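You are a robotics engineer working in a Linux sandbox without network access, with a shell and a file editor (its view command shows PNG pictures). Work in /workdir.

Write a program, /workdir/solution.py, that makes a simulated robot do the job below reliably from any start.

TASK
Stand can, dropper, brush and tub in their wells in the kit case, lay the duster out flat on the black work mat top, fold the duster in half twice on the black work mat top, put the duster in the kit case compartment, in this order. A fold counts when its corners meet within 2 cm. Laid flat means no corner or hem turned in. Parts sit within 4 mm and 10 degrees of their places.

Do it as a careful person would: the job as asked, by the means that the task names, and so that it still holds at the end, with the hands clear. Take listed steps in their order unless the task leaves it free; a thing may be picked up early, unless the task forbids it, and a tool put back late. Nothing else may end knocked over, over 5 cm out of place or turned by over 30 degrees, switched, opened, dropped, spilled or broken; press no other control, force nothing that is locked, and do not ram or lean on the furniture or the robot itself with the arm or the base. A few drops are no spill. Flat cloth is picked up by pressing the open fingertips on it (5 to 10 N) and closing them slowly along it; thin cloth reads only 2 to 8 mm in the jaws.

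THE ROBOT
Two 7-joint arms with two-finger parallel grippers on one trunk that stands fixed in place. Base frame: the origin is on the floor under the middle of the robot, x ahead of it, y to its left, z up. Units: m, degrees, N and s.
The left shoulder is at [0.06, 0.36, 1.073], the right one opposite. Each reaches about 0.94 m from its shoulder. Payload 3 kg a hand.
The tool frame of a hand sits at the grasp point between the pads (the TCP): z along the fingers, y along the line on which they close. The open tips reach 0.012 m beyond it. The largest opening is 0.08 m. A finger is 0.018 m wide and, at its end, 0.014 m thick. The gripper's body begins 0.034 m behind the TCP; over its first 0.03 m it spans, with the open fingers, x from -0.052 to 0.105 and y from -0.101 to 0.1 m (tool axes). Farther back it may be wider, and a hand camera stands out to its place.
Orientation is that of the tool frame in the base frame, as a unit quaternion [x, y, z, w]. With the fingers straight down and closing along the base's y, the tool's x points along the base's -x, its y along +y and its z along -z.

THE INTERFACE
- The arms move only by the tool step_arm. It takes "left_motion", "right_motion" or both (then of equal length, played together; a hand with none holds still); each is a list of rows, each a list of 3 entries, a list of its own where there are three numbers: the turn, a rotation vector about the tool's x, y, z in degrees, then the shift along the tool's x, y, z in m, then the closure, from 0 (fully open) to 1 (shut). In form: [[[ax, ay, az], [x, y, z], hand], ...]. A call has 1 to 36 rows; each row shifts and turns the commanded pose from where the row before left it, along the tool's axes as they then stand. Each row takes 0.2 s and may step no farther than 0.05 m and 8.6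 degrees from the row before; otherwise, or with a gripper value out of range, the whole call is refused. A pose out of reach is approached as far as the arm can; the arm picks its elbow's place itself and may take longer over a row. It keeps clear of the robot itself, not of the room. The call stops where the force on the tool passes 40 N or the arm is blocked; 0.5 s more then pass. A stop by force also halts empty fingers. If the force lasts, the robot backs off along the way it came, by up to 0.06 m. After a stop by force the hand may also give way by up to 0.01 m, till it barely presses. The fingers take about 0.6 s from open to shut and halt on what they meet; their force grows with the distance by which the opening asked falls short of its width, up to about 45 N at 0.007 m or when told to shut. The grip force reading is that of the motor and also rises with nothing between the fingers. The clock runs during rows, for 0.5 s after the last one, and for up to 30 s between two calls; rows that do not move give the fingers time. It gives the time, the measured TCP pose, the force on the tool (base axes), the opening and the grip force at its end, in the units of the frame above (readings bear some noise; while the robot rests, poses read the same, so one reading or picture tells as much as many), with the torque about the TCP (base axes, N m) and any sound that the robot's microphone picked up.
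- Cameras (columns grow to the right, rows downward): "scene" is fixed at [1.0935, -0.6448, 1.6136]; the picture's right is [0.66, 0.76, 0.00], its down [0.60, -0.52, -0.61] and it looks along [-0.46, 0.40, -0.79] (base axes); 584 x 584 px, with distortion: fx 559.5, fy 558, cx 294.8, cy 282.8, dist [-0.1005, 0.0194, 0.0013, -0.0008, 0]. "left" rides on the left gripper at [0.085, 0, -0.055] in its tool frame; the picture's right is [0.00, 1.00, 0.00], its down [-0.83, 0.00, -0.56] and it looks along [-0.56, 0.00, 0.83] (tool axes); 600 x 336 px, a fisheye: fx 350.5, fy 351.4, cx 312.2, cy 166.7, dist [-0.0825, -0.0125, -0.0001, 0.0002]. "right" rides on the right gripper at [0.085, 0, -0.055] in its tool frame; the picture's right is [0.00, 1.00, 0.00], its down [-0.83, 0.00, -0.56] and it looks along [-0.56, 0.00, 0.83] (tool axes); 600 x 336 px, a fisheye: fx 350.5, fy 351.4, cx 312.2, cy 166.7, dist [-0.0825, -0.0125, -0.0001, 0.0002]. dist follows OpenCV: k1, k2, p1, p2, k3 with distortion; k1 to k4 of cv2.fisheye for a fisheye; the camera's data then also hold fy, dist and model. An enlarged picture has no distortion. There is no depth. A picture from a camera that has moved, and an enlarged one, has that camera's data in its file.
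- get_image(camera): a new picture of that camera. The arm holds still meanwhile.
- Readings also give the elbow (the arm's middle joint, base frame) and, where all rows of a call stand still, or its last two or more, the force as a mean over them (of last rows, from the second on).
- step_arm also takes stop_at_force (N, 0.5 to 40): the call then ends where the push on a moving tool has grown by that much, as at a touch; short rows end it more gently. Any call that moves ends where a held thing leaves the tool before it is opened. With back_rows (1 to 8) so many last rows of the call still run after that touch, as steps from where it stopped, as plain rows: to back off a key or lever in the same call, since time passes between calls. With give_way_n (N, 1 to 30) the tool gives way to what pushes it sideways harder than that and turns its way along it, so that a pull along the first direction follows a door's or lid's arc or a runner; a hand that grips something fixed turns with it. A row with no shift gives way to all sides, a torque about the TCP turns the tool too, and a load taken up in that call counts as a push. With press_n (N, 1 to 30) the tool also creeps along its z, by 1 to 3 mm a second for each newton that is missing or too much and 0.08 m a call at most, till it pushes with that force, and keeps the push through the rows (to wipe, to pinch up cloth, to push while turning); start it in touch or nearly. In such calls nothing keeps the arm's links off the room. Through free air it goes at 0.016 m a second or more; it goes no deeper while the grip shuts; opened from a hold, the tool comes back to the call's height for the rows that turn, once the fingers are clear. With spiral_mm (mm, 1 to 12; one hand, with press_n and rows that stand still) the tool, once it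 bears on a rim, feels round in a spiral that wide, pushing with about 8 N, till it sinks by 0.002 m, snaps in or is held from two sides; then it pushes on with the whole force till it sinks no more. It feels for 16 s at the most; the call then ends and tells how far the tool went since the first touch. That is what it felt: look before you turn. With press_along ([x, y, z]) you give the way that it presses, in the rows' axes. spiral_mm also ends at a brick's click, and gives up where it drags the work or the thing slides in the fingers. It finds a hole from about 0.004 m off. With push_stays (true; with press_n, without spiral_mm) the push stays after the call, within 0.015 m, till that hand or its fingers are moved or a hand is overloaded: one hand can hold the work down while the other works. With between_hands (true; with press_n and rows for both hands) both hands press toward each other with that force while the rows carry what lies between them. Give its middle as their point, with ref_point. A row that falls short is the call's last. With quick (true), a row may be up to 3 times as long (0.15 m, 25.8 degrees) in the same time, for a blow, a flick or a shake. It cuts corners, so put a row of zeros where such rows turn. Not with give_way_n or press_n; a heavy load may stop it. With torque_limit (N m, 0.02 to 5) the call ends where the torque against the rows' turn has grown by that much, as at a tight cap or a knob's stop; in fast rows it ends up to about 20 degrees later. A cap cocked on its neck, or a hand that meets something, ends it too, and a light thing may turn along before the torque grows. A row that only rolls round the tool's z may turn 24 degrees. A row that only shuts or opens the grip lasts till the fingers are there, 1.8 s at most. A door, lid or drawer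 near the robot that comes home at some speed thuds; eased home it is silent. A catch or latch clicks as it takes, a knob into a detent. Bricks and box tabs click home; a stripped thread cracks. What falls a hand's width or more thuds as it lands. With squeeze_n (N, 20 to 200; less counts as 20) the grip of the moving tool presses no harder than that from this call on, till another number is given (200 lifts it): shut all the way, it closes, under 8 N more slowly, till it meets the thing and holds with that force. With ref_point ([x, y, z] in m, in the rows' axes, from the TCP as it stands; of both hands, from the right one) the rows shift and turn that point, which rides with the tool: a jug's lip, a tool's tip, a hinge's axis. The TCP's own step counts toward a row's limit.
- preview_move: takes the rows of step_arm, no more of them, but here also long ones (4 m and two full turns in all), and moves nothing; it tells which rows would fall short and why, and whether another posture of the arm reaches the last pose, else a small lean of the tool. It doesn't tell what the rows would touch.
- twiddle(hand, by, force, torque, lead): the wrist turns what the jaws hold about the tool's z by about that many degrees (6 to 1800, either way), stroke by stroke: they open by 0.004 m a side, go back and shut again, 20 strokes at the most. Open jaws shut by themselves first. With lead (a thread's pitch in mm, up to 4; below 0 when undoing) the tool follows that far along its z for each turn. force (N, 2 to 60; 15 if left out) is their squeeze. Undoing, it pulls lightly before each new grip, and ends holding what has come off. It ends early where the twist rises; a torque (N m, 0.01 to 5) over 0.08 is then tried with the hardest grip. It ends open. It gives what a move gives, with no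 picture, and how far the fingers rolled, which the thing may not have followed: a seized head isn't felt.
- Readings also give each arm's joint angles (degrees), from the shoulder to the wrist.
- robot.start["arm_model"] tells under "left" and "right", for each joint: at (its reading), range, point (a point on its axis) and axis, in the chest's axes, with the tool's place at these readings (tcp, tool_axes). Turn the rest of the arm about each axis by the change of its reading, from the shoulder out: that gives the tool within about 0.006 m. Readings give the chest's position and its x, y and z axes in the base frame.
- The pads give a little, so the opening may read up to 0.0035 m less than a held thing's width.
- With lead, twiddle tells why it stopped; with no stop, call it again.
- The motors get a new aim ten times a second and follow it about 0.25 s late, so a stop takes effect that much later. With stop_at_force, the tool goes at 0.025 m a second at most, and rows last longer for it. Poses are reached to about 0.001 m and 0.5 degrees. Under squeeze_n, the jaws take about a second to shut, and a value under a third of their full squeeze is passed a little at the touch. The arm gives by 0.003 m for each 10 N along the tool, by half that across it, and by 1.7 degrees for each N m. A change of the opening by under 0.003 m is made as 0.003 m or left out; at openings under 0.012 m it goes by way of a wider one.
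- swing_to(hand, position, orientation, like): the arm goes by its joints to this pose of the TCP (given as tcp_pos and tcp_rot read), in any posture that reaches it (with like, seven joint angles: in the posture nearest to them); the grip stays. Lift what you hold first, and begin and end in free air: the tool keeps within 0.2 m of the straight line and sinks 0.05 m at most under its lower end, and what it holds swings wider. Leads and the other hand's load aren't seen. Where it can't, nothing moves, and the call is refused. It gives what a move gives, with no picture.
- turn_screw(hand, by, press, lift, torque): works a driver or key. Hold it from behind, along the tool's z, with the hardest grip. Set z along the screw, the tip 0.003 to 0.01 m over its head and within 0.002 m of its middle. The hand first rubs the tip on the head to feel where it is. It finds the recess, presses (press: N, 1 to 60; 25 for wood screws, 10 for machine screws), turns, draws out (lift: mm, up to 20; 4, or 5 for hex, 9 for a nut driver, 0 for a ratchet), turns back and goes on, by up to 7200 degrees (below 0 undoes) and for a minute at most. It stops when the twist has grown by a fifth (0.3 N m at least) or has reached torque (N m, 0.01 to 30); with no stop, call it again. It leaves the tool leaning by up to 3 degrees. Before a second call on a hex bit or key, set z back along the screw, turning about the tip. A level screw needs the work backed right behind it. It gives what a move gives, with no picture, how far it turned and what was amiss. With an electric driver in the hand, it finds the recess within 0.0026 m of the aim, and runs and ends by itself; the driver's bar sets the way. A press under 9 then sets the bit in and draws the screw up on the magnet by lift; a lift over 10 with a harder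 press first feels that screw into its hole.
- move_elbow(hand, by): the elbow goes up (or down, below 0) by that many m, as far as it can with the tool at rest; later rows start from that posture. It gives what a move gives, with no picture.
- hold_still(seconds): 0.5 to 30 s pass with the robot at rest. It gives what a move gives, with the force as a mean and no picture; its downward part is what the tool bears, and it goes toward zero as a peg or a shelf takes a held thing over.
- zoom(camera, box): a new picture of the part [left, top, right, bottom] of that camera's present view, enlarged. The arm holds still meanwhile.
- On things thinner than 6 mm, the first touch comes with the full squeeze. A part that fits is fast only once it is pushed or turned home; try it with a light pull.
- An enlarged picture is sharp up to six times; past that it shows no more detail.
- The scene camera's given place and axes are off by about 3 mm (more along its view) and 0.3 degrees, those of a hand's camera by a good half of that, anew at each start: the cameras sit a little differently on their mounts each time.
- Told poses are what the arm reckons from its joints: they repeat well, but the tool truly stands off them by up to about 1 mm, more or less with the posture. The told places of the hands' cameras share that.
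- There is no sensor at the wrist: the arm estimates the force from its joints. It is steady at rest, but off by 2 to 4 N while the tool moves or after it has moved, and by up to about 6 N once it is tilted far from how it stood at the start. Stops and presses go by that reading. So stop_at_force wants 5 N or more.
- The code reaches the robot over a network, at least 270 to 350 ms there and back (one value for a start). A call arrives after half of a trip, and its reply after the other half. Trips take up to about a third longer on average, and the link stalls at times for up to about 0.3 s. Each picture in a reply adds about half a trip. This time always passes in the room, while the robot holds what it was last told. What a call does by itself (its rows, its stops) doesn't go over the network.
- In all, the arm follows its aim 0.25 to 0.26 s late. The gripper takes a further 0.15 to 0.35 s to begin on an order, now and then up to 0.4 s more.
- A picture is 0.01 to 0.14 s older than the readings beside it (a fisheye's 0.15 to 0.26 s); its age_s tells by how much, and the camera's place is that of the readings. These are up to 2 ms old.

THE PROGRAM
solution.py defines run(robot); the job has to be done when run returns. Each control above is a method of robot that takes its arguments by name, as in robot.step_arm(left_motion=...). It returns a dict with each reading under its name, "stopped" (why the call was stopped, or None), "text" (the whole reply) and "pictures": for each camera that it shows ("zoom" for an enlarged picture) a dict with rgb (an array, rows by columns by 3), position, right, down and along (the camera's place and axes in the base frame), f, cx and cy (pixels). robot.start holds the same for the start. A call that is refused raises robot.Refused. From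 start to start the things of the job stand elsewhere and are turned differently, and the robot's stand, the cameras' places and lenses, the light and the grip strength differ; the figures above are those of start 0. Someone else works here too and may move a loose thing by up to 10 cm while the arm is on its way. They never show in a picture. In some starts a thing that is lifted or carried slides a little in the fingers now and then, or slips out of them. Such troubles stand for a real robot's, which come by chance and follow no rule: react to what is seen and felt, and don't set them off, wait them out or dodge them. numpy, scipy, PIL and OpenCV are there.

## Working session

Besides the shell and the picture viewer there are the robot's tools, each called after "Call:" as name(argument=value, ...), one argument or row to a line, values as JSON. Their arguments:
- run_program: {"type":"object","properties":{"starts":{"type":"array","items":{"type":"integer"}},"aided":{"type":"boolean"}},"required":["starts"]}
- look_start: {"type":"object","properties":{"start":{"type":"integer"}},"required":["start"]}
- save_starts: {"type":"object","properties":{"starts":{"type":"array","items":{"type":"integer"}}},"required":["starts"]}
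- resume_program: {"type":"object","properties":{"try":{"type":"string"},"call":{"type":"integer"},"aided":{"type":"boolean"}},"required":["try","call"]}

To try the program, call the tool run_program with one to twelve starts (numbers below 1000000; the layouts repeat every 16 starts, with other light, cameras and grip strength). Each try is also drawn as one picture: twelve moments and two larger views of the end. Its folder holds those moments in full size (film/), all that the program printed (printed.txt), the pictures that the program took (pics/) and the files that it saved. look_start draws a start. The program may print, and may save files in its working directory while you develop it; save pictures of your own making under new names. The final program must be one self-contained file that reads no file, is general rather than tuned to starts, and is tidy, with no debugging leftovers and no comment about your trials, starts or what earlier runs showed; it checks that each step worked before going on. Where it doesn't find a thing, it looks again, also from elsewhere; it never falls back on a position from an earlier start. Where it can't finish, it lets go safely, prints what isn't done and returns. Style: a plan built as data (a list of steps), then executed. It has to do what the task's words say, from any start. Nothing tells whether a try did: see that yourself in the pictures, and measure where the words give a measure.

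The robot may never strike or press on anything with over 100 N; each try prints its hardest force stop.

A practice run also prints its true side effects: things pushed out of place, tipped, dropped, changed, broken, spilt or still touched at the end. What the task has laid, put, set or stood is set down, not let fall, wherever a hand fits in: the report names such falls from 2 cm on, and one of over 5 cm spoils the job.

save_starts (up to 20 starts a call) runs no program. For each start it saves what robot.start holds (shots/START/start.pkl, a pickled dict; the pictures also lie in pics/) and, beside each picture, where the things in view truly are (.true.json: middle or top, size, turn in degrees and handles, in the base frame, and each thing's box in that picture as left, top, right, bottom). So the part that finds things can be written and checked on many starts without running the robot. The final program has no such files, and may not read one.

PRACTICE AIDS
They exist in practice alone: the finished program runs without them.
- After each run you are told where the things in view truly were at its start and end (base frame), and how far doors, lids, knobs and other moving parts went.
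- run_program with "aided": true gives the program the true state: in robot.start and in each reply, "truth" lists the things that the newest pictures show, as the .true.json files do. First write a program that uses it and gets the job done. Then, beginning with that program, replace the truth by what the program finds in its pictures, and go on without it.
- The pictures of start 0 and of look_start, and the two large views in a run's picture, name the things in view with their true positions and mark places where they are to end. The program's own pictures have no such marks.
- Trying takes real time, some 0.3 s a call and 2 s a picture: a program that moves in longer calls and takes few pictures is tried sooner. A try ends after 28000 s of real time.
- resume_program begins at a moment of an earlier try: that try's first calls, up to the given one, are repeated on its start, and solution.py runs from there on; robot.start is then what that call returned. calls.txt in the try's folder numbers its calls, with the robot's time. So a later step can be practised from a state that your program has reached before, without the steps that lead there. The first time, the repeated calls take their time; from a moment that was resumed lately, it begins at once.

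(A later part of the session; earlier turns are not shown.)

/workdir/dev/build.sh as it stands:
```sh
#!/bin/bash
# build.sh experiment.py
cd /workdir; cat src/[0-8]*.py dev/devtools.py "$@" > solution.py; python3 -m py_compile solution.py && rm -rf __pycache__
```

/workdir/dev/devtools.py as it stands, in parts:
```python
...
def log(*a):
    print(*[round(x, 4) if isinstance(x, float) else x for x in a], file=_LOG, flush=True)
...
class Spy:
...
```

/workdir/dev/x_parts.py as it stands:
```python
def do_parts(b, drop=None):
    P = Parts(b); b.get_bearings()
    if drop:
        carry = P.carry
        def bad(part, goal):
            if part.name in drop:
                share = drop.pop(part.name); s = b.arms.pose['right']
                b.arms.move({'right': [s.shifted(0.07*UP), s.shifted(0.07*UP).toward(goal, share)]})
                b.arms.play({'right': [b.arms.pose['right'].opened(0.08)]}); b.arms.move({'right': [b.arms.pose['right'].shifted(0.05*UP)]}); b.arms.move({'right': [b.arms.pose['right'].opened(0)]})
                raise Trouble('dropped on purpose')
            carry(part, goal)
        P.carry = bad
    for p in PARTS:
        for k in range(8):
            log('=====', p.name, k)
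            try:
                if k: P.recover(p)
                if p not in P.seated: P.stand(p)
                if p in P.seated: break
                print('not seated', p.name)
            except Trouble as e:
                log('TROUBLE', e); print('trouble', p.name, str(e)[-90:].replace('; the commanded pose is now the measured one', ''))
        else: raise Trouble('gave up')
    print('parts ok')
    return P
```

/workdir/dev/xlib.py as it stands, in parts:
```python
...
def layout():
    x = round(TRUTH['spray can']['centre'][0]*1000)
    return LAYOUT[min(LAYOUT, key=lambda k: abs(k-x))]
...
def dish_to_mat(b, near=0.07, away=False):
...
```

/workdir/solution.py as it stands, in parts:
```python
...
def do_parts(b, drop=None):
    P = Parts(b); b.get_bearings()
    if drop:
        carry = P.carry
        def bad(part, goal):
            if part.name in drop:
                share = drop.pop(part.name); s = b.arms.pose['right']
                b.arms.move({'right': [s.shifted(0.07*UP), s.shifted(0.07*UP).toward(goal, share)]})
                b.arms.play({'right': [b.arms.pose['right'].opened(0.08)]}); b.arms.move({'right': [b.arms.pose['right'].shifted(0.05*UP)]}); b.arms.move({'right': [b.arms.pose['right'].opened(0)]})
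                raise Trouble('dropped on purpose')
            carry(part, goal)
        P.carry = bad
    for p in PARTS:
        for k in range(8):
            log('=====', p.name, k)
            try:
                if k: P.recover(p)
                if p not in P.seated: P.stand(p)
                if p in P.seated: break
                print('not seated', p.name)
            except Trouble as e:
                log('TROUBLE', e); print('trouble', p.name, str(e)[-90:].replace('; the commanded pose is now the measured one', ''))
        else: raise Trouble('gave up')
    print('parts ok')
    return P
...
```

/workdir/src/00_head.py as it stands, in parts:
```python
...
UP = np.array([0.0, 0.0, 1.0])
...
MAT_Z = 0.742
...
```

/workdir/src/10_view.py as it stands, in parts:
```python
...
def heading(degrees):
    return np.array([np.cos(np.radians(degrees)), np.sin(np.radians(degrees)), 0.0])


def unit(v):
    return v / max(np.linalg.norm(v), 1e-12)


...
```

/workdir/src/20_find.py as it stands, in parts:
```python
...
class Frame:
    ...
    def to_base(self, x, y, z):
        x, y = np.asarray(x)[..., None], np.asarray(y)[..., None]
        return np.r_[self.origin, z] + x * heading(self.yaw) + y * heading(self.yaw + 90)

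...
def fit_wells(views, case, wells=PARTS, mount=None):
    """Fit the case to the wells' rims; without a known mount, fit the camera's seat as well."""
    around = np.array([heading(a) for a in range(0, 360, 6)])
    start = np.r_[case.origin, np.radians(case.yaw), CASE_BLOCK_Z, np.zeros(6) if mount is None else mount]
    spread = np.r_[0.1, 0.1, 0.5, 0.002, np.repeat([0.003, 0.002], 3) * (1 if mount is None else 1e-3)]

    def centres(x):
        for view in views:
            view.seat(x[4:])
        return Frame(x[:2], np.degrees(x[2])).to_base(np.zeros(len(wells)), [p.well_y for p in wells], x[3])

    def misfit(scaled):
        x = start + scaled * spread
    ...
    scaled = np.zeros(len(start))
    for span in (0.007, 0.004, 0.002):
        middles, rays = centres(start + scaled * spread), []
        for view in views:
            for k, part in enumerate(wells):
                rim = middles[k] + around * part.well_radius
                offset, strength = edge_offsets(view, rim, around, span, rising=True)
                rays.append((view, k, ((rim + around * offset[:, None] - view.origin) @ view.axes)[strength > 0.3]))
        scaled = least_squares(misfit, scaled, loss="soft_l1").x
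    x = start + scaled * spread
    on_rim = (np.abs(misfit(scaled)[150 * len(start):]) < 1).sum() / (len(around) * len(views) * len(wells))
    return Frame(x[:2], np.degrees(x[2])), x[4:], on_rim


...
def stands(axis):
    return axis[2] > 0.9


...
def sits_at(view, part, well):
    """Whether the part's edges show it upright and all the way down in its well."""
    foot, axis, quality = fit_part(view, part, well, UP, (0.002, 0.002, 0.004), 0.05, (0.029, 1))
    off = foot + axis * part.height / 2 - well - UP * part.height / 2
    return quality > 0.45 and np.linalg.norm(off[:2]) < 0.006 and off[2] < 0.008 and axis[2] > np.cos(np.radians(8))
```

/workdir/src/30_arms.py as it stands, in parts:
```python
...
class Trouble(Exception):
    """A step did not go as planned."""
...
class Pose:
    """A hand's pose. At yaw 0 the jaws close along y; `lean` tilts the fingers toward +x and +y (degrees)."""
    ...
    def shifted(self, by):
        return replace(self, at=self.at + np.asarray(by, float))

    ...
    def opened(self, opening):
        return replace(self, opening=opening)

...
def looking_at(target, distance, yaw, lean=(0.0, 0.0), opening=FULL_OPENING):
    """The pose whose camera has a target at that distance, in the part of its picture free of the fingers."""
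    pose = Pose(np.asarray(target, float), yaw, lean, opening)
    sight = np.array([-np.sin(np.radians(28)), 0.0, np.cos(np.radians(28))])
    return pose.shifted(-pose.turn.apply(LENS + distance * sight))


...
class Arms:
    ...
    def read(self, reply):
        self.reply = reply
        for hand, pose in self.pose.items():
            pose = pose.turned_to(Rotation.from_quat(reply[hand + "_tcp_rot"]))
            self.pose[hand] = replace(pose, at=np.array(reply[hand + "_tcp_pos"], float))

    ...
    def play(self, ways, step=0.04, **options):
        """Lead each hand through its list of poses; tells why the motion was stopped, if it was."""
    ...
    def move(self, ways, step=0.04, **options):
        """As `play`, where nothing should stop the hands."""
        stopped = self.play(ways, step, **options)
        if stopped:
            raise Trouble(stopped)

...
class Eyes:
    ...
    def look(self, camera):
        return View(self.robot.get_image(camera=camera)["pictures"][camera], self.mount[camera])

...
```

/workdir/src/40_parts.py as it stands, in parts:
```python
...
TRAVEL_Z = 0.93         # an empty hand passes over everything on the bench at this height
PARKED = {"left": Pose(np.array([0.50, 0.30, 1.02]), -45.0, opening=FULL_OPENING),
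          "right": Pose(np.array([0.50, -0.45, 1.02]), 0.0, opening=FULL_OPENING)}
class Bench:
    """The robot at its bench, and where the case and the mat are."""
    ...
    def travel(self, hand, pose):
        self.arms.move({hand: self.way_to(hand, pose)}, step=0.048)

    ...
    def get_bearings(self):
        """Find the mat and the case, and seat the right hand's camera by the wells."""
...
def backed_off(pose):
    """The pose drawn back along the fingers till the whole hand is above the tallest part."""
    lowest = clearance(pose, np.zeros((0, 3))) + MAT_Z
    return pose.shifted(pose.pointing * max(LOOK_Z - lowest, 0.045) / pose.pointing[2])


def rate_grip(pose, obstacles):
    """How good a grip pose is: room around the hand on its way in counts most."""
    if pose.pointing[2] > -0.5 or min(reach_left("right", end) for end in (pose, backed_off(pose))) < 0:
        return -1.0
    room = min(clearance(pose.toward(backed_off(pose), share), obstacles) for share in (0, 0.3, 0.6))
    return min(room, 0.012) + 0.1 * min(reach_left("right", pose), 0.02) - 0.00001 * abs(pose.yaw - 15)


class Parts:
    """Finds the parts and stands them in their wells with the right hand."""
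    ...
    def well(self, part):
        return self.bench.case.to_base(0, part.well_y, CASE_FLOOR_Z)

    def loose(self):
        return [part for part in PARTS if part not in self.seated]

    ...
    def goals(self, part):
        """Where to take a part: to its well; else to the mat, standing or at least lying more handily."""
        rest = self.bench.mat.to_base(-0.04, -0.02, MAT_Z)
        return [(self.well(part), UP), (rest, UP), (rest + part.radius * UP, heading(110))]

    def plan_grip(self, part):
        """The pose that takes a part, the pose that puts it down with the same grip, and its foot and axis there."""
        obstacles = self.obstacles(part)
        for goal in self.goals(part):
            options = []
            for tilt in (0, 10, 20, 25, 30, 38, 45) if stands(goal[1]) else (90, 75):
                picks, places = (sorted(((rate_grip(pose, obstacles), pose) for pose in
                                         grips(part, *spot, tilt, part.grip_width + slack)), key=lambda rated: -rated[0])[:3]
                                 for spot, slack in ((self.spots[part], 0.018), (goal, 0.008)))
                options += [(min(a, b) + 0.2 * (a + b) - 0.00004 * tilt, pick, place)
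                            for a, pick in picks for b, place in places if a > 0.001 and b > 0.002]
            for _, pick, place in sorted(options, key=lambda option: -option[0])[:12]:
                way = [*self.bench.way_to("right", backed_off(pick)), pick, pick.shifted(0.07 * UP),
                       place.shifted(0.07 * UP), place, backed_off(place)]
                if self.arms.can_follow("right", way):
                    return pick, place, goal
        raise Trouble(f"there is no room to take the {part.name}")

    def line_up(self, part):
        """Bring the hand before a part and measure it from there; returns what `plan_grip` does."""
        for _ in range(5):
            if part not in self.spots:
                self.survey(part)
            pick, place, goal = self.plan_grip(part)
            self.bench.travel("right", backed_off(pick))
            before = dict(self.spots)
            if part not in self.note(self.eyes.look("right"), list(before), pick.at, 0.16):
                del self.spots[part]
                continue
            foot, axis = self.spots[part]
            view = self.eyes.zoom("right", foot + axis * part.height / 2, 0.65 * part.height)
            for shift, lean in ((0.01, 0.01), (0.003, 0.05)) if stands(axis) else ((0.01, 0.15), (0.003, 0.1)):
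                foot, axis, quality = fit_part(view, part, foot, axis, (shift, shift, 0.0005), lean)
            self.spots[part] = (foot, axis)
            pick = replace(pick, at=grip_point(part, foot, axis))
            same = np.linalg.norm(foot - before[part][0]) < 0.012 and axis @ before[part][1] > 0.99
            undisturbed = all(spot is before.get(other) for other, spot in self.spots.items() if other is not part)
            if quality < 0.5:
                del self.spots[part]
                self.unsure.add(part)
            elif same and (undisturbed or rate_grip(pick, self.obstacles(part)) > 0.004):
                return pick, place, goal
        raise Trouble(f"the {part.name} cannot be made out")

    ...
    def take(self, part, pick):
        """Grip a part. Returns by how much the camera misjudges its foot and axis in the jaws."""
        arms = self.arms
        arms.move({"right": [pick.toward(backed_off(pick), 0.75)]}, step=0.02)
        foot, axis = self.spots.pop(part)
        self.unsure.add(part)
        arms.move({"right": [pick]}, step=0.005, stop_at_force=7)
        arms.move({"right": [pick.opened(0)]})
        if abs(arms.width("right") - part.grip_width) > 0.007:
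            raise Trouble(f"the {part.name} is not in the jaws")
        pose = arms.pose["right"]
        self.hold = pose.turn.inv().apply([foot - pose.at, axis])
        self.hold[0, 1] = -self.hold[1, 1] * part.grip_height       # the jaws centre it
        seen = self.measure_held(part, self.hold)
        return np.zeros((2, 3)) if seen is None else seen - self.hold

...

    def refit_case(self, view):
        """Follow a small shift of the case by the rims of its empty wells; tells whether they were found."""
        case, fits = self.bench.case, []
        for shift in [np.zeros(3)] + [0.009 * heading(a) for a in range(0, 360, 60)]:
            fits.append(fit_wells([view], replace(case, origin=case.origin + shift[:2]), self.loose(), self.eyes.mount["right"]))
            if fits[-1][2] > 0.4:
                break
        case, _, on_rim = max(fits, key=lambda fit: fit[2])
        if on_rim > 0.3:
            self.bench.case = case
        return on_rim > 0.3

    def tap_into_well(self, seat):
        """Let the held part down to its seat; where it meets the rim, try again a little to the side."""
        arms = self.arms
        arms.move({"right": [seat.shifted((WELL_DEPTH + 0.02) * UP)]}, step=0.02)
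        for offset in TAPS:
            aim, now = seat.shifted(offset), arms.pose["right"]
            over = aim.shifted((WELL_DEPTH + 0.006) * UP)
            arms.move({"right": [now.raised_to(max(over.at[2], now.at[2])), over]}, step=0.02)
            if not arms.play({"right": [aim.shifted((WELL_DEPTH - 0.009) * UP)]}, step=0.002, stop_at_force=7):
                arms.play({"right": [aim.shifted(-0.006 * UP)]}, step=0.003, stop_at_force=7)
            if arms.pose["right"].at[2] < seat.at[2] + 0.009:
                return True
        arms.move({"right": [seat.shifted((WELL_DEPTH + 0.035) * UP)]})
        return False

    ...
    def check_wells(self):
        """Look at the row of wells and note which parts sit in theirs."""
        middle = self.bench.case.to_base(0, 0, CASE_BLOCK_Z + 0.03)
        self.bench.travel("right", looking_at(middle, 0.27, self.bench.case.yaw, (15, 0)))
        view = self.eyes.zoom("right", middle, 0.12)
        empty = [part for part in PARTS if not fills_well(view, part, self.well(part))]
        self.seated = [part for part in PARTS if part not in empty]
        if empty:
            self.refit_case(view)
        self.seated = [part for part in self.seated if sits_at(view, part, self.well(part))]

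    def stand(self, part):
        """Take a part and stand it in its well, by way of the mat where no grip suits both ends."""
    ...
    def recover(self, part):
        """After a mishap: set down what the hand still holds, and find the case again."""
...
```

Call:
run_program(
  starts=[8,13,2,6],
  aided=true,
)

```text
start 8: the program ran to its end; ended at 154 s after 92 calls; force stops 0; side effects: none; picture: runs/022_start8/film.png
truly, at the start (base frame, m): spray can middle [0.843, -0.365, 0.794], turned -91.0 degrees; oil dropper middle [0.934, -0.328, 0.777], turned 92.0 degrees; dusting brush middle [0.694, -0.348, 0.785], turned 26.0 degrees; swab tub middle [0.785, -0.347, 0.779], turned -89.0 degrees; duster middle [0.676, 0.14, 0.756], its own corners [[0.595, 0.234, 0.746], [0.568, 0.053, 0.745], [0.778, 0.045, 0.745], [0.787, 0.226, 0.745]], 54% lying open; black work mat top top [0.73, -0.145, 0.742], turned -90.0 degrees; kit case compartment top [0.675, -0.517, 0.744], turned -90.0 degrees; rag dish middle [0.678, 0.139, 0.751], turned -92.0 degrees; new battery middle [0.62, 0.288, 0.771], turned -82.0 degrees; thick lens middle [0.718, 0.36, 0.85], turned -90.0 degrees; lantern head middle [0.718, 0.36, 0.825], turned -90.0 degrees; lantern body middle [0.718, 0.36, 0.769], turned -90.0 degrees
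truly, at the end (base frame, m): spray can middle [0.8, -0.446, 0.798], turned -91.0 degrees; oil dropper middle [0.799, -0.491, 0.781], turned 172.0 degrees; dusting brush middle [0.8, -0.532, 0.789], turned 55.0 degrees; swab tub middle [0.8, -0.586, 0.783], turned -78.0 degrees; duster middle [0.676, 0.14, 0.756], its own corners [[0.595, 0.234, 0.746], [0.568, 0.053, 0.745], [0.778, 0.045, 0.745], [0.787, 0.226, 0.745]], 54% lying open; black work mat top top [0.73, -0.145, 0.742], turned -90.0 degrees; kit case compartment top [0.675, -0.517, 0.744], turned -90.0 degrees; kit case middle [0.71, -0.517, 0.757], turned -90.0 degrees; new battery middle [0.62, 0.288, 0.771], turned -82.0 degrees; thick lens middle [0.718, 0.36, 0.85], turned -90.0 degrees; lantern head middle [0.718, 0.36, 0.825], turned -90.0 degrees; lantern body middle [0.718, 0.36, 0.769], turned -90.0 degrees; rag dish middle [0.678, 0.139, 0.751], turned -92.0 degrees
parts ok

start 13: the program ran to its end; ended at 144 s after 88 calls; force stops 0; side effects: none; picture: runs/022_start13/film.png
truly, at the start (base frame, m): spray can middle [0.882, -0.387, 0.794], turned -176.0 degrees; oil dropper middle [0.614, -0.378, 0.777], turned 47.0 degrees; dusting brush middle [0.673, -0.355, 0.785], turned -101.0 degrees; swab tub middle [0.764, -0.35, 0.779], turned -75.0 degrees; duster middle [0.667, 0.151, 0.756], its own corners [[0.585, 0.244, 0.746], [0.561, 0.062, 0.745], [0.771, 0.059, 0.745], [0.777, 0.24, 0.745]], 54% lying open; black work mat top top [0.73, -0.145, 0.742], turned -90.0 degrees; kit case compartment top [0.675, -0.517, 0.744], turned -90.0 degrees; rag dish middle [0.67, 0.151, 0.751], turned -91.0 degrees; new battery middle [0.62, 0.288, 0.771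], turned -82.0 degrees; thick lens middle [0.718, 0.36, 0.85], turned -90.0 degrees; reflector cup middle [0.718, 0.36, 0.833], turned -90.0 degrees; lantern head middle [0.718, 0.36, 0.825], turned -90.0 degrees; kit case middle [0.71, -0.517, 0.757], turned -90.0 degrees; lantern body middle [0.718, 0.36, 0.769], turned -90.0 degrees; scrap tray middle [0.862, 0.26, 0.755], turned -90.0 degrees
truly, at the end (base frame, m): spray can middle [0.8, -0.445, 0.798], turned -176.0 degrees; oil dropper middle [0.799, -0.492, 0.781], turned 57.0 degrees; dusting brush middle [0.8, -0.532, 0.789], turned -60.0 degrees; swab tub middle [0.799, -0.586, 0.783], turned -5.0 degrees; duster middle [0.667, 0.151, 0.756], its own corners [[0.585, 0.244, 0.746], [0.561, 0.062, 0.745], [0.771, 0.059, 0.745], [0.777, 0.24, 0.745]], 54% lying open; black work mat top top [0.73, -0.145, 0.742], turned -90.0 degrees; kit case compartment top [0.675, -0.517, 0.744], turned -90.0 degrees; kit case middle [0.71, -0.517, 0.757], turned -90.0 degrees; new battery middle [0.62, 0.288, 0.771], turned -82.0 degrees; thick lens middle [0.718, 0.36, 0.85], turned -90.0 degrees; reflector cup middle [0.718, 0.36, 0.833], turned -90.0 degrees; lantern head middle [0.718, 0.36, 0.825], turned -90.0 degrees; lantern body middle [0.718, 0.36, 0.769], turned -90.0 degrees; rag dish middle [0.67, 0.151, 0.751], turned -91.0 degrees
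parts ok

start 2: the program ran to its end; ended at 247 s after 153 calls; force stops 0; side effects: none; picture: runs/022_start2/film.png
truly, at the start (base frame, m): spray can middle [0.912, -0.381, 0.794], turned 56.0 degrees; oil dropper middle [0.584, -0.354, 0.777], turned -126.0 degrees; dusting brush middle [0.648, -0.38, 0.785], turned 71.0 degrees; swab tub middle [0.821, -0.34, 0.779], turned -124.0 degrees; duster middle [0.682, 0.126, 0.756], its own corners [[0.601, 0.22, 0.746], [0.575, 0.038, 0.745], [0.785, 0.032, 0.745], [0.793, 0.213, 0.745]], 53% lying open; black work mat top top [0.73, -0.145, 0.742], turned -90.0 degrees; kit case compartment top [0.675, -0.517, 0.744], turned -90.0 degrees; rag dish middle [0.685, 0.125, 0.751], turned -92.0 degrees; new battery middle [0.62, 0.288, 0.771], turned -82.0 degrees; thick lens middle [0.718, 0.36, 0.85], turned -90.0 degrees; reflector cup middle [0.718, 0.36, 0.833], turned -90.0 degrees; lantern head middle [0.718, 0.36, 0.825], turned -90.0 degrees; scrap tray middle [0.862, 0.26, 0.755], turned -90.0 degrees; lantern body middle [0.718, 0.36, 0.769], turned -90.0 degrees; kit case middle [0.71, -0.517, 0.757], turned -90.0 degrees
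truly, at the end (base frame, m): spray can middle [0.799, -0.445, 0.798], turned 56.0 degrees; oil dropper middle [0.799, -0.491, 0.781], turned -74.0 degrees; dusting brush middle [0.799, -0.532, 0.789], turned 119.0 degrees; swab tub middle [0.8, -0.585, 0.783], turned -97.0 degrees; duster middle [0.682, 0.126, 0.756], its own corners [[0.601, 0.22, 0.746], [0.575, 0.038, 0.745], [0.785, 0.032, 0.745], [0.793, 0.213, 0.745]], 53% lying open; black work mat top top [0.73, -0.145, 0.742], turned -90.0 degrees; kit case compartment top [0.675, -0.517, 0.744], turned -90.0 degrees; kit case middle [0.71, -0.517, 0.757], turned -90.0 degrees; new battery middle [0.62, 0.288, 0.771], turned -82.0 degrees; thick lens middle [0.718, 0.36, 0.85], turned -90.0 degrees; reflector cup middle [0.718, 0.36, 0.833], turned -90.0 degrees; lantern head middle [0.718, 0.36, 0.825], turned -90.0 degrees; lantern body middle [0.718, 0.36, 0.769], turned -90.0 degrees; rag dish middle [0.685, 0.125, 0.751], turned -92.0 degrees
trouble can dropped on purpose
trouble brush dropped on purpose
trouble tub w 4 (right hand): the held thing left the tool
parts ok

start 6: the program ran to its end; ended at 394 s after 229 calls; force stops 0; side effects: none; picture: runs/022_start6/film.png
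truly, at the start (base frame, m): spray can middle [0.936, -0.42, 0.794], turned 52.0 degrees; oil dropper middle [0.616, -0.37, 0.777], turned -17.0 degrees; dusting brush middle [0.557, -0.382, 0.785], turned -79.0 degrees; swab tub middle [0.767, -0.352, 0.779], turned 163.0 degrees; duster middle [0.676, 0.137, 0.756], its own corners [[0.582, 0.217, 0.746], [0.584, 0.033, 0.745], [0.793, 0.06, 0.745], [0.772, 0.24, 0.745]], 54% lying open; black work mat top top [0.73, -0.145, 0.742], turned -90.0 degrees; kit case compartment top [0.675, -0.517, 0.744], turned -90.0 degrees; rag dish middle [0.679, 0.137, 0.751], turned -83.0 degrees; new battery middle [0.62, 0.288, 0.771], turned -82.0 degrees; thick lens middle [0.718, 0.36, 0.85], turned -90.0 degrees; lantern head middle [0.718, 0.36, 0.825], turned -90.0 degrees; kit case middle [0.71, -0.517, 0.757], turned -90.0 degrees
truly, at the end (base frame, m): spray can middle [0.819, -0.472, 0.798], turned 50.0 degrees; oil dropper middle [0.816, -0.516, 0.781], turned -102.0 degrees; dusting brush middle [0.81, -0.557, 0.789], turned -100.0 degrees; swab tub middle [0.728, -0.581, 0.767], turned -67.0 degrees; duster middle [0.676, 0.137, 0.756], its own corners [[0.582, 0.217, 0.746], [0.584, 0.033, 0.745], [0.793, 0.06, 0.745], [0.772, 0.24, 0.745]], 54% lying open; black work mat top top [0.73, -0.145, 0.742], turned -90.0 degrees; kit case compartment top [0.689, -0.531, 0.744], turned -96.0 degrees; kit case middle [0.724, -0.535, 0.757], turned -96.0 degrees; new battery middle [0.62, 0.288, 0.771], turned -82.0 degrees; thick lens middle [0.718, 0.36, 0.85], turned -90.0 degrees; lantern head middle [0.718, 0.36, 0.825], turned -90.0 degrees; lantern body middle [0.718, 0.36, 0.769], turned -90.0 degrees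; rag dish middle [0.679, 0.137, 0.751], turned -83.0 degrees
trouble can the can cannot be made out
trouble dropper dropped on purpose
not seated brush
trouble tub dropped on purpose
trouble tub there is no room to take the tub
trouble tub there is no room to take the tub
trouble tub there is no room to take the tub
trouble tub there is no room to take the tub
trouble tub there is no room to take the tub
trouble tub there is no room to take the tub
trouble tub there is no room to take the tub
FAIL Trouble('gave up')
```

```bash
cd /workdir; f(){ sed -n "$2" runs/022_start$1/log.txt | sed 's/the commanded pose is now the measured one//; s/real=[0-9]* //' | cut -c1-${3:-150}; }; f 6 '/===== can 0/,/===== can 1/p' | grep "can\|step\| r[0-9]" | sed -n '3,14p'; echo ...; f 6 '/===== dropper 1/,/===== tub 1/p' | grep "=====\|fit_wells\|follow\|touch\|sits_at.*False\|TROUBLE" | awk '!/touch/ || (++n%3==1)' | head -50; grep -n "" runs/022_start6/log.txt | grep "find_part tub\|fit_part tub" | tail -4 | cut -c1-150
```

```text
    find_part can
    find_part can [ 0.9359 -0.4194  0.74  ] [0. 0. 1.]
#13 preview_move r9
#14 t=26.2 r16   | r [0.8602, -0.4348, 0.911] F[2.7, -1.0, -1.1] w0.0561 g0.1
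    find_part can
#16 t=31.7 r16   | r [0.7484, -0.1813, 1.0558] F[0.5, -1.7, -0.1] w0.0783 g0.0
    find_part can
    find_part can [ 0.9364 -0.419   0.74  ] [0. 0. 1.]
#19 preview_move r9
#20 t=39.0 r16   | r [0.8618, -0.4317, 0.9095] F[1.4, -2.0, -2.4] w0.0552 g0.1
    find_part can
#22 t=43.6 r16   | r [0.7477, -0.1804, 1.0568] F[1.4, -0.7, 0.2] w0.0801 g0.1
...
===== dropper 1
    follow_case Frame(origin=array([ 0.793 , -0.5176]), yaw=0.2664578082858018)
    fit_wells [ 0.7982 -0.5164] 0.29 1.0
#99 t=182.4 r15,stop_at_force=6 STOP row 11 (right hand): touch  | r [0.6684, -0.1086, 0.7633] F[-0.5, -2.0, 1.1] w0.0192 g44.5
    fit_wells [ 0.7984 -0.5174] 0.28 0.33
    fit_wells [ 0.8052 -0.5166] 15.05 0.38
    fit_wells [ 0.804 -0.513] 5.18 0.06
    fit_wells [ 0.795  -0.5139] -0.82 0.09
    fit_wells [ 0.7917 -0.5184] 0.19 0.09
    fit_wells [ 0.7983 -0.5174] 0.11 0.33
    fit_wells [ 0.7985 -0.5174] 0.45 0.33
#122 t=222.9 r8,stop_at_force=7 STOP row 8 (right hand): touch  | r [0.7949, -0.4943, 0.7959] F[2.3, -0.2, -3.1] w0.0192 g44.2
    fit_wells [ 0.7934 -0.5173] 23.91 0.56
    sits_at can False
===== brush 0
    fit_wells [ 0.7939 -0.5174] 19.27 0.32
    fit_wells [ 0.8006 -0.5192] 21.58 0.1
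    fit_wells [ 0.7979 -0.5101] 25.36 0.08
    fit_wells [ 0.79   -0.5111] 20.79 0.11
    fit_wells [ 0.7925 -0.5176] 20.81 0.14
    fit_wells [ 0.7898 -0.5201] 22.41 0.14
    fit_wells [ 0.7977 -0.5201] 21.79 0.12
    fit_wells [ 0.7918 -0.521 ] 23.14 0.09
    fit_wells [ 0.8061 -0.5154] 15.46 0.42
    sits_at can False
    sits_at brush False
===== brush 1
    follow_case Frame(origin=array([ 0.793 , -0.5188]), yaw=-0.5448872135185034)
    fit_wells [ 0.799  -0.5165] 0.04 1.0
===== tub 0
TROUBLE dropped on purpose
===== tub 1
434:    fit_part tub [ 0.7125 -0.6001  0.744 ] [0.8 1.4] 0.39 err [-15.  -18.2  15.3] tilt 90
435:    find_part tub [ 0.764  -0.567   0.7676] [-0.9397 -0.342   0.    ]
436:    fit_part tub [ 0.7636 -0.5617  0.7695] [-52.  -23.9] 0.93 err [0.8 3.3 1.5] tilt 90
437:    fit_part tub [ 0.7636 -0.5614  0.7696] [-52.  -24.1] 0.94 err [0.8 3.5 1.6] tilt 90
```

```bash
cd /workdir; python3 - <<'E'
p='src/20_find.py'; s=open(p).read()
s=s.replace("spread = np.r_[0.1, 0.1, 0.5, 0.002,","spread = np.r_[0.1, 0.1, 0.5 if mount is None else 0.1, 0.002,")
s=s.replace('scaled = least_squares(misfit, scaled, loss="soft_l1").x','scaled = least_squares(misfit, scaled, loss="soft_l1" if span > 0.005 else "cauchy").x')
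open(p,'w').write(s)
p='src/40_parts.py'; s=open(p).read()
old=s[s.index('    def refit_case('):s.index('    def tap_into_well(')]
new='''    def refit_case(self, view):
        """Follow a small shift of the case by the rims of its empty wells; tells whether they were found."""
        known = self.bench.case
        for shift, enough in [(np.zeros(3), 0.3)] + [(0.009 * heading(a), 0.55) for a in range(0, 360, 60)]:
            case, _, on_rim = fit_wells([view], replace(known, origin=known.origin + shift[:2]), self.loose(),
                                        self.eyes.mount["right"])
            if on_rim > enough and abs(case.yaw - known.yaw) < 4:
                self.bench.case = case
                return True
        return False

'''
s=s.replace(old,new)
s=s.replace('''            for tilt in (0, 10, 20, 25, 30, 38, 45) if stands(goal[1]) else (90, 75):''','''            for tilt in (0, 10, 20, 25, 30, 38) if stands(goal[1]) else (90, 75):''')
s=s.replace('''        raise Trouble(f"there is no room to take the {part.name}")
''','''        if not stands(self.spots[part][1]):
            self.roll_clear(part)
        raise Trouble(f"there is no room to take the {part.name}")

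    def roll_clear(self, part):
        """Roll a lying part, under the shut fingertips, toward the side where it has more room."""
        obstacles = self.obstacles(part)
        foot, axis = self.spots.pop(part)
        middle, across = foot + axis * part.height * 0.35, unit(np.cross(UP, axis))
        side = max((across, -across), key=lambda way: cKDTree(obstacles).query(middle + 0.035 * way)[0])
        toward = np.degrees(np.arctan2(axis[1], axis[0]))
        pose = max((Pose(middle + (part.radius + 0.012) * UP - 0.008 * side, yaw)
                    for yaw in (toward - 180, toward, toward + 180) if -140 < yaw < 200),
                   key=lambda pose: rate_grip(pose, obstacles))
        self.bench.travel("right", pose.shifted(0.012 * UP))
        self.arms.play({"right": [pose.shifted(-0.004 * UP)]}, step=0.002, stop_at_force=5)
        self.arms.play({"right": [self.arms.pose["right"].shifted(0.036 * side)]}, step=0.003, press_n=5)
''')
s=s.replace('''        self.seated = [part for part in self.seated if sits_at(view, part, self.well(part))]
''','''        self.seated = [part for part in self.seated if sits_at(view, part, self.well(part))]
''')
open(p,'w').write(s)
E
cat > dev/x_parts.py <<'E'
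def do_parts(b, drop=None):
    P = Parts(b); b.get_bearings()
    if drop:
        carry = P.carry
        def bad(part, goal):
            if part.name in drop:
                share = drop.pop(part.name); s = b.arms.pose['right']
                b.arms.move({'right': [s.shifted(0.07*UP), s.shifted(0.07*UP).toward(goal, share)]})
                b.arms.play({'right': [b.arms.pose['right'].opened(0.08)]}); b.arms.move({'right': [b.arms.pose['right'].shifted(0.05*UP)]}); b.arms.move({'right': [b.arms.pose['right'].opened(0)]})
                raise Trouble('dropped on purpose')
            carry(part, goal)
        P.carry = bad
    bad_ = False
    for k in range(14):
        if not P.loose(): break
        p = P.loose()[0]
        log('=====', p.name, k)
        try:
            if bad_: P.recover(p)
            bad_ = True
            if P.loose():
                p = P.loose()[0]; n = len(P.seated); P.stand(p)
                bad_ = len(P.seated) <= n
                if bad_: print('not seated', p.name)
        except Trouble as e:
            log('TROUBLE', e); print('trouble', p.name, str(e)[-90:].replace('; the commanded pose is now the measured one', ''))
    else: raise Trouble('gave up')
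    print('parts ok')
    return P
E
cat > dev/x_p2.py <<'E'
def run(robot):
    b = Bench(Spy(robot))
    try:
        do_parts(b, {6: {'dropper': 0.4, 'tub': 0.5}, 9: {'can': 0.55, 'brush': 0.5}}.get(layout()))
        b.eyes.look('scene')
        log('===== cloth'); dish_to_mat(b, away=True)
    except Exception as e:
        log(traceback.format_exc()); print('FAIL', repr(e))
E
bash dev/build.sh dev/xlib.py dev/x_parts.py dev/x_p2.py
```

```text
(no output)
```

Call:
run_program(
  starts=[6,9],
  aided=true,
)

```text
start 6: the program ran to its end; ended at 1246 s after 920 calls; force stops 0; side effects: none; picture: runs/023_start6/film.png
truly, at the start (base frame, m): spray can middle [0.936, -0.42, 0.794], turned 52.0 degrees; oil dropper middle [0.616, -0.37, 0.777], turned -17.0 degrees; dusting brush middle [0.557, -0.382, 0.785], turned -79.0 degrees; swab tub middle [0.767, -0.352, 0.779], turned 163.0 degrees; duster middle [0.676, 0.137, 0.756], its own corners [[0.582, 0.217, 0.746], [0.584, 0.033, 0.745], [0.793, 0.06, 0.745], [0.772, 0.24, 0.745]], 54% lying open; black work mat top top [0.73, -0.145, 0.742], turned -90.0 degrees; kit case compartment top [0.675, -0.517, 0.744], turned -90.0 degrees; rag dish middle [0.679, 0.137, 0.751], turned -83.0 degrees; new battery middle [0.62, 0.288, 0.771], turned -82.0 degrees; thick lens middle [0.718, 0.36, 0.85], turned -90.0 degrees; lantern head middle [0.718, 0.36, 0.825], turned -90.0 degrees; kit case middle [0.71, -0.517, 0.757], turned -90.0 degrees
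truly, at the end (base frame, m): spray can middle [0.799, -0.446, 0.798], turned 63.0 degrees; oil dropper middle [0.675, -0.12, 0.752], turned 20.0 degrees; dusting brush middle [0.557, -0.382, 0.785], turned -79.0 degrees; swab tub middle [0.842, -0.379, 0.779], turned 163.0 degrees; duster middle [0.676, 0.137, 0.756], its own corners [[0.582, 0.217, 0.746], [0.584, 0.033, 0.745], [0.793, 0.06, 0.745], [0.772, 0.24, 0.745]], 54% lying open; black work mat top top [0.73, -0.145, 0.742], turned -90.0 degrees; kit case compartment top [0.675, -0.517, 0.744], turned -90.0 degrees; new battery middle [0.62, 0.288, 0.771], turned -82.0 degrees; rag dish middle [0.679, 0.137, 0.751], turned -83.0 degrees; thick lens middle [0.718, 0.36, 0.85], turned -90.0 degrees; lantern head middle [0.718, 0.36, 0.825], turned -90.0 degrees; lantern body middle [0.718, 0.36, 0.769], turned -90.0 degrees; kit case middle [0.71, -0.517, 0.757], turned -90.0 degrees; scrap tray middle [0.862, 0.26, 0.755], turned -90.0 degrees
trouble dropper dropped on purpose
trouble dropper there is no room to take the dropper
not seated dropper
not seated dropper
not seated dropper
not seated dropper
not seated dropper
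not seated dropper
not seated dropper
not seated dropper
not seated dropper
not seated dropper
not seated dropper
FAIL Trouble('gave up')

start 9: the program ran to its end; ended at 1224 s after 505 calls; force stops 0; side effects: none; picture: runs/023_start9/film.png
truly, at the start (base frame, m): spray can middle [0.809, -0.418, 0.794], turned -125.0 degrees; oil dropper middle [0.656, -0.413, 0.777], turned 51.0 degrees; dusting brush middle [0.703, -0.395, 0.785], turned -10.0 degrees; swab tub middle [0.919, -0.41, 0.779], turned 49.0 degrees; duster middle [0.673, 0.102, 0.756], its own corners [[0.594, 0.198, 0.746], [0.564, 0.017, 0.745], [0.774, 0.006, 0.745], [0.786, 0.187, 0.745]], 54% lying open; black work mat top top [0.73, -0.195, 0.742], turned -90.0 degrees; kit case compartment top [0.675, -0.567, 0.744], turned -90.0 degrees; new battery middle [0.62, 0.238, 0.771], turned -82.0 degrees; rag dish middle [0.676, 0.102, 0.751], turned -93.0 degrees; thick lens middle [0.718, 0.31, 0.85], turned -90.0 degrees; reflector cup middle [0.718, 0.31, 0.833], turned -90.0 degrees; lantern head middle [0.718, 0.31, 0.825], turned -90.0 degrees; sponge middle [0.2, -0.72, 0.776]; lantern body middle [0.718, 0.31, 0.769], turned -90.0 degrees
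truly, at the end (base frame, m): spray can middle [0.813, -0.397, 0.76], turned 178.0 degrees; oil dropper middle [0.656, -0.413, 0.777], turned 51.0 degrees; dusting brush middle [0.703, -0.395, 0.785], turned -10.0 degrees; swab tub middle [0.919, -0.41, 0.779], turned 49.0 degrees; duster middle [0.673, 0.102, 0.756], its own corners [[0.594, 0.198, 0.746], [0.564, 0.017, 0.745], [0.774, 0.006, 0.745], [0.786, 0.187, 0.745]], 54% lying open; black work mat top top [0.73, -0.195, 0.742], turned -90.0 degrees; kit case compartment top [0.675, -0.567, 0.744], turned -90.0 degrees; thick lens middle [0.718, 0.31, 0.85], turned -90.0 degrees; kit case middle [0.71, -0.567, 0.757], turned -90.0 degrees; new battery middle [0.62, 0.238, 0.771], turned -82.0 degrees; reflector cup middle [0.718, 0.31, 0.833], turned -90.0 degrees; lantern head middle [0.718, 0.31, 0.825], turned -90.0 degrees; lantern body middle [0.718, 0.31, 0.769], turned -90.0 degrees; rag dish middle [0.676, 0.102, 0.751], turned -93.0 degrees; dead battery middle [0.85, 0.42, 0.771], turned -90.0 degrees
trouble can dropped on purpose
trouble can the can cannot be made out
trouble can the can cannot be made out
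trouble can the can cannot be made out
trouble can the can cannot be made out
trouble can the can cannot be made out
trouble can the can cannot be made out
trouble can the can cannot be made out
trouble can the can cannot be made out
trouble can the can cannot be made out
trouble can the can cannot be made out
trouble can the can cannot be made out
trouble can the can cannot be made out
trouble can the can cannot be made out
FAIL Trouble('gave up')
```

```bash
cd /workdir; f(){ sed -n "$2" runs/023_start$1/log.txt | sed 's/the commanded pose is now the measured one//; s/real=[0-9]* //; s/ F\[.*\] w/ w/' | cut -c1-${3:-190}; }; f 6 '/===== dropper 5/,/===== dropper 6/p' | grep -v "zoom cam\|get_image\|find_part [cbt]\|fit_wells\|follow\|fills\|sits"| awk '!/fit_part/ || (++n%4==2)' | sed -n '7,30p'; echo; f 9 '/===== can 3/,/===== can 4/p' | grep -v "zoom cam\|get_image\|find_part [dbt]\|fit_wells\|follow\|fills\|sits" | sed -n '6,22p'; ls runs/023_start9/pics | tail -8 | tr '\n' ' '
```

```text
#217 preview_move r11 row 3, 4 (row 3: the arm would meet the other arm; short by 0.006 m and 1.0 degrees; another posture of the arm reaches the last pose)
#218 preview_move r11 row 3, 4 (row 3: the arm would meet the other arm; short by 0.006 m and 1.0 degrees; another posture of the arm reaches the last pose)
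#219 preview_move r11 row 3, 4 (row 3: the arm would meet the other arm; short by 0.006 m and 1.0 degrees; another posture of the arm reaches the last pose)
#220 preview_move r11 row 3, 4 (row 3: the arm would meet the other arm; short by 0.006 m and 1.0 degrees; another posture of the arm reaches the last pose)
#221 preview_move r11 row 3, 4 (row 3: the arm would meet the other arm; short by 0.006 m and 1.0 degrees; another posture of the arm reaches the last pose)
#222 preview_move r11 row 3, 4 (row 3: the arm would meet the other arm; short by 0.006 m and 1.0 degrees; another posture of the arm reaches the last pose)
#223 preview_move r9
#224 t=332.2 r17   | r [0.6678, -0.1069, 0.875] w0.0375 g0.2
    find_part dropper [ 0.6877 -0.153   0.7522] [-0.3746  0.9272  0.    ]
    fit_part dropper [ 0.6868 -0.1529  0.7542] [-20.   53.6] 0.89 err [-1.2  0.8  0.8] tilt 90
#227 t=334.5 r2   | r [0.6698, -0.1064, 0.845] w0.0375 g0.0
#228 t=338.9 r18,stop_at_force=7   | r [0.6693, -0.1053, 0.7591] w0.0375 g0.1
#229 t=340.4 r1   | r [0.6697, -0.1066, 0.7591] w0.0195 g43.9
    fit_part dropper [ 0.691  -0.1633  0.7541] [-20.6  53.5] 0.79 err [ 2.7 -9.8  2. ] tilt 90
#231 t=342.3 r3   | r [0.6689, -0.1075, 0.779] w0.0195 g43.8
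#232 t=345.9 r15,stop_at_force=6 STOP row 14 (right hand): touch  | r [0.6693, -0.107, 0.759] w0.0195 g43.9
#233 t=347.3 r1   | r [0.6695, -0.1077, 0.7591] w0.0297 g0.1
#234 t=349.7 r8   | r [0.6704, -0.1109, 0.8743] w0.0297 g0.0
#235 preview_move r11 row 3, 4 (row 3: the arm would meet the other arm; short by 0.004 m and 1.0 degrees; another posture of the arm reaches the last pose)
#236 preview_move r11 row 3, 4 (row 3: the arm would meet the other arm; short by 0.004 m and 1.0 degrees; another posture of the arm reaches the last pose)
#237 preview_move r11 row 3, 4 (row 3: the arm would meet the other arm; short by 0.004 m and 1.0 degrees; another posture of the arm reaches the last pose)
#238 preview_move r11 row 3, 4 (row 3: the arm would meet the other arm; short by 0.004 m and 1.0 degrees; another posture of the arm reaches the last pose)
#239 preview_move r11 row 3, 4 (row 3: the arm would meet the other arm; short by 0.004 m and 1.0 degrees; another posture of the arm reaches the last pose)
#240 preview_move r11 row 3, 4 (row 3: the arm would meet the other arm; short by 0.004 m and 1.0 degrees; another posture of the arm reaches the last pose)

#104 t=232.9 r5   | r [0.7048, -0.5699, 0.966] w0.0799 g0.1
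#106 t=237.1 r13   | r [0.7455, -0.2318, 1.0564] w0.0799 g0.1
    find_part can
    find_part can [ 0.8088 -0.4537  0.7583] [0.0349 0.9994 0.    ]
    fit_part can [ 0.8083 -0.4527  0.7597] [ 3.2 57.2] 0.92 err [-1.7 -1.8 -1.1] tilt 89
    fit_part can [ 0.8082 -0.4527  0.7597] [ 3.2 57.2] 0.93 err [-1.8 -1.8 -1.1] tilt 89
#109 preview_move r10
#110 t=246.2 r26   | r [0.8158, -0.3244, 0.876] w0.0551 g0.1
    find_part can
#112 t=253.0 r26   | r [0.7477, -0.2318, 1.0558] w0.079 g0.1
    find_part can
    find_part can [ 0.8088 -0.4534  0.7583] [0.0349 0.9994 0.    ]
    fit_part can [ 0.808  -0.4518  0.7594] [ 3.1 57.2] 0.94 err [-2.  -0.8 -1.2] tilt 89
    fit_part can [ 0.8079 -0.4517  0.7595] [ 3.2 57.2] 0.93 err [-2.1 -0.8 -1.2] tilt 89
#115 preview_move r10
#116 t=261.9 r26   | r [0.8156, -0.3246, 0.876] w0.054 g0.1
    find_part can
555_right.json 555_right.png 557_zoom.json 557_zoom.png 558_zoom.json 558_zoom.png 562_right.json 562_right.png 
```

```bash
cd /workdir; python3 - <<'E'
p='src/40_parts.py'; s=open(p).read()
s=s.replace('''Pose(np.array([0.50, 0.30, 1.02]), -45.0''','''Pose(np.array([0.45, 0.48, 1.05]), -45.0''')
s=s.replace('''        rest = self.bench.mat.to_base(-0.04, -0.02, MAT_Z)''','''        rest = self.bench.mat.to_base(-0.02, -0.04, MAT_Z)''')
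s=s.replace("heading(110))]","heading(130))]")
s=s.replace('''            self.bench.travel("right", backed_off(pick))
            before = dict(self.spots)
''','''            before = dict(self.spots)
            foot, axis = before[part]
            self.bench.travel("right", backed_off(pick) if stands(axis) else
                              looking_at(foot + axis * part.height / 2, 0.28, pick.yaw, opening=pick.opening))
''')
s=s.replace('''        arms.move({"right": [pick.toward(backed_off(pick), 0.75)]}, step=0.02)
        foot, axis = self.spots.pop(part)
        self.unsure.add(part)
''','''        foot, axis = self.spots.pop(part)
        self.unsure.add(part)
        if not stands(axis):
            self.bench.travel("right", backed_off(pick))
        arms.move({"right": [pick.toward(backed_off(pick), 0.75)]}, step=0.02)
''')
open(p,'w').write(s)
E
sed -i 's/for k in range(14):/for k in range(9):/' dev/x_parts.py; bash dev/build.sh dev/xlib.py dev/x_parts.py dev/x_p2.py; grep -n "roll\|press_n" runs/023_start6/log.txt | head -3 | cut -c1-200;  sed -n '/===== dropper 2/,/===== dropper 4/p' runs/023_start6/log.txt | grep "fit_part dropper.*tilt 90" | awk 'NR%2==0' | head -8
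```

```text
120:#55 t=100.6 real=184 r13,press_n=5   | r [0.681, -0.3539, 0.7726] F[2.5, -2.4, 5.1] w0.0 g32.8
    fit_part dropper [ 0.6924 -0.3177  0.7519] [ 26.8 -50.6] 0.95 err [-0.3  0.6 -0.3] tilt 90
    fit_part dropper [ 0.6791 -0.3243  0.7519] [ 26.6 -50.7] 0.94 err [0.3 2.  0.7] tilt 90
    fit_part dropper [ 0.6779 -0.3264  0.752 ] [ 27.5 -50.2] 0.91 err [-0.4  0.2  0.7] tilt 90
    fit_part dropper [ 0.6756 -0.3244  0.7514] [ 29.2 -49.2] 0.64 err [-1.6  2.9 -1.5] tilt 90
    fit_part dropper [ 0.6784 -0.3288  0.7497] [ 28.4 -49.7] 0.89 err [ 0.7 -1.9 -0.8] tilt 90
    fit_part dropper [ 0.6869 -0.1551  0.7544] [-19.5  53.8] 0.92 err [-0.7  0.7  0.8] tilt 90
    fit_part dropper [ 0.6875 -0.1565  0.7556] [-19.8  53.7] 0.96 err [-0.3 -0.8  0.9] tilt 90
    fit_part dropper [ 0.6856 -0.1512  0.7552] [-19.8  53.2] 0.69 err [-2.2  4.1 -2.7] tilt 90
```

Call:
run_program(
  starts=[6,9],
  aided=true,
)

```text
start 6: the program ran to its end; ended at 208 s after 113 calls; force stops 7, the hardest at 46 N; side effects: ck spray is still touched; picture: runs/024_start6/film.png
truly, at the start (base frame, m): spray can middle [0.936, -0.42, 0.794], turned 52.0 degrees; oil dropper middle [0.616, -0.37, 0.777], turned -17.0 degrees; dusting brush middle [0.557, -0.382, 0.785], turned -79.0 degrees; swab tub middle [0.767, -0.352, 0.779], turned 163.0 degrees; duster middle [0.676, 0.137, 0.756], its own corners [[0.582, 0.217, 0.746], [0.584, 0.033, 0.745], [0.793, 0.06, 0.745], [0.772, 0.24, 0.745]], 54% lying open; black work mat top top [0.73, -0.145, 0.742], turned -90.0 degrees; kit case compartment top [0.675, -0.517, 0.744], turned -90.0 degrees; rag dish middle [0.679, 0.137, 0.751], turned -83.0 degrees; new battery middle [0.62, 0.288, 0.771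], turned -82.0 degrees; thick lens middle [0.718, 0.36, 0.85], turned -90.0 degrees; lantern head middle [0.718, 0.36, 0.825], turned -90.0 degrees; kit case middle [0.71, -0.517, 0.757], turned -90.0 degrees
truly, at the end (base frame, m): spray can middle [0.805, -0.444, 0.798], turned 62.0 degrees; oil dropper middle [0.736, -0.473, 0.755], turned 22.0 degrees; dusting brush middle [0.557, -0.382, 0.785], turned -79.0 degrees; swab tub middle [0.767, -0.352, 0.779], turned 163.0 degrees; duster middle [0.676, 0.137, 0.756], its own corners [[0.582, 0.217, 0.746], [0.584, 0.033, 0.745], [0.793, 0.06, 0.745], [0.772, 0.24, 0.745]], 54% lying open; black work mat top top [0.73, -0.145, 0.742], turned -90.0 degrees; kit case compartment top [0.679, -0.516, 0.744], turned -90.0 degrees; kit case middle [0.714, -0.516, 0.757], turned -90.0 degrees; thick lens middle [0.718, 0.36, 0.85], turned -90.0 degrees; lantern head middle [0.718, 0.36, 0.825], turned -90.0 degrees; new battery middle [0.62, 0.288, 0.771], turned -82.0 degrees; lantern body middle [0.718, 0.36, 0.769], turned -90.0 degrees
trouble dropper dropped on purpose
trouble dropper at 40 N (the readings are from after the stop)
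trouble dropper at 40 N (the readings are from after the stop)
trouble dropper at 40 N (the readings are from after the stop)
trouble dropper at 40 N (the readings are from after the stop)
trouble dropper at 40 N (the readings are from after the stop)
trouble dropper at 43 N (the readings are from after the stop)
trouble dropper at 46 N (the readings are from after the stop)
FAIL Trouble('gave up')

start 9: the program ran to its end; ended at 355 s after 193 calls; force stops 1, the hardest at 40 N; side effects: none; picture: runs/024_start9/film.png
truly, at the start (base frame, m): spray can middle [0.809, -0.418, 0.794], turned -125.0 degrees; oil dropper middle [0.656, -0.413, 0.777], turned 51.0 degrees; dusting brush middle [0.703, -0.395, 0.785], turned -10.0 degrees; swab tub middle [0.919, -0.41, 0.779], turned 49.0 degrees; duster middle [0.673, 0.102, 0.756], its own corners [[0.594, 0.198, 0.746], [0.564, 0.017, 0.745], [0.774, 0.006, 0.745], [0.786, 0.187, 0.745]], 54% lying open; black work mat top top [0.73, -0.195, 0.742], turned -90.0 degrees; kit case compartment top [0.675, -0.567, 0.744], turned -90.0 degrees; new battery middle [0.62, 0.238, 0.771], turned -82.0 degrees; rag dish middle [0.676, 0.102, 0.751], turned -93.0 degrees; thick lens middle [0.718, 0.31, 0.85], turned -90.0 degrees; reflector cup middle [0.718, 0.31, 0.833], turned -90.0 degrees; lantern head middle [0.718, 0.31, 0.825], turned -90.0 degrees; sponge middle [0.2, -0.72, 0.776]; lantern body middle [0.718, 0.31, 0.769], turned -90.0 degrees
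truly, at the end (base frame, m): spray can middle [0.8, -0.496, 0.798], turned 157.0 degrees; oil dropper middle [0.799, -0.542, 0.781], turned 111.0 degrees; dusting brush middle [0.798, -0.582, 0.789], turned 50.0 degrees; swab tub middle [0.798, -0.637, 0.783], turned 99.0 degrees; duster middle [0.759, -0.199, 0.745], its own corners [[0.806, -0.073, 0.746], [0.804, -0.338, 0.744], [0.63, -0.319, 0.743], [0.654, -0.054, 0.743]], 81% lying open; black work mat top top [0.73, -0.195, 0.742], turned -90.0 degrees; kit case compartment top [0.674, -0.568, 0.744], turned -90.0 degrees; new battery middle [0.62, 0.238, 0.771], turned -82.0 degrees; thick lens middle [0.718, 0.31, 0.85], turned -90.0 degrees; reflector cup middle [0.718, 0.31, 0.833], turned -90.0 degrees; lantern head middle [0.718, 0.31, 0.825], turned -90.0 degrees; rag dish middle [0.676, 0.102, 0.751], turned -93.0 degrees; lantern body middle [0.718, 0.31, 0.769], turned -90.0 degrees; scrap tray middle [0.862, 0.21, 0.755], turned -90.0 degrees; dead battery middle [0.85, 0.42, 0.771], turned -90.0 degrees
trouble can dropped on purpose
trouble brush dropped on purpose
trouble brush at 40 N (the readings are from after the stop)
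parts ok
```

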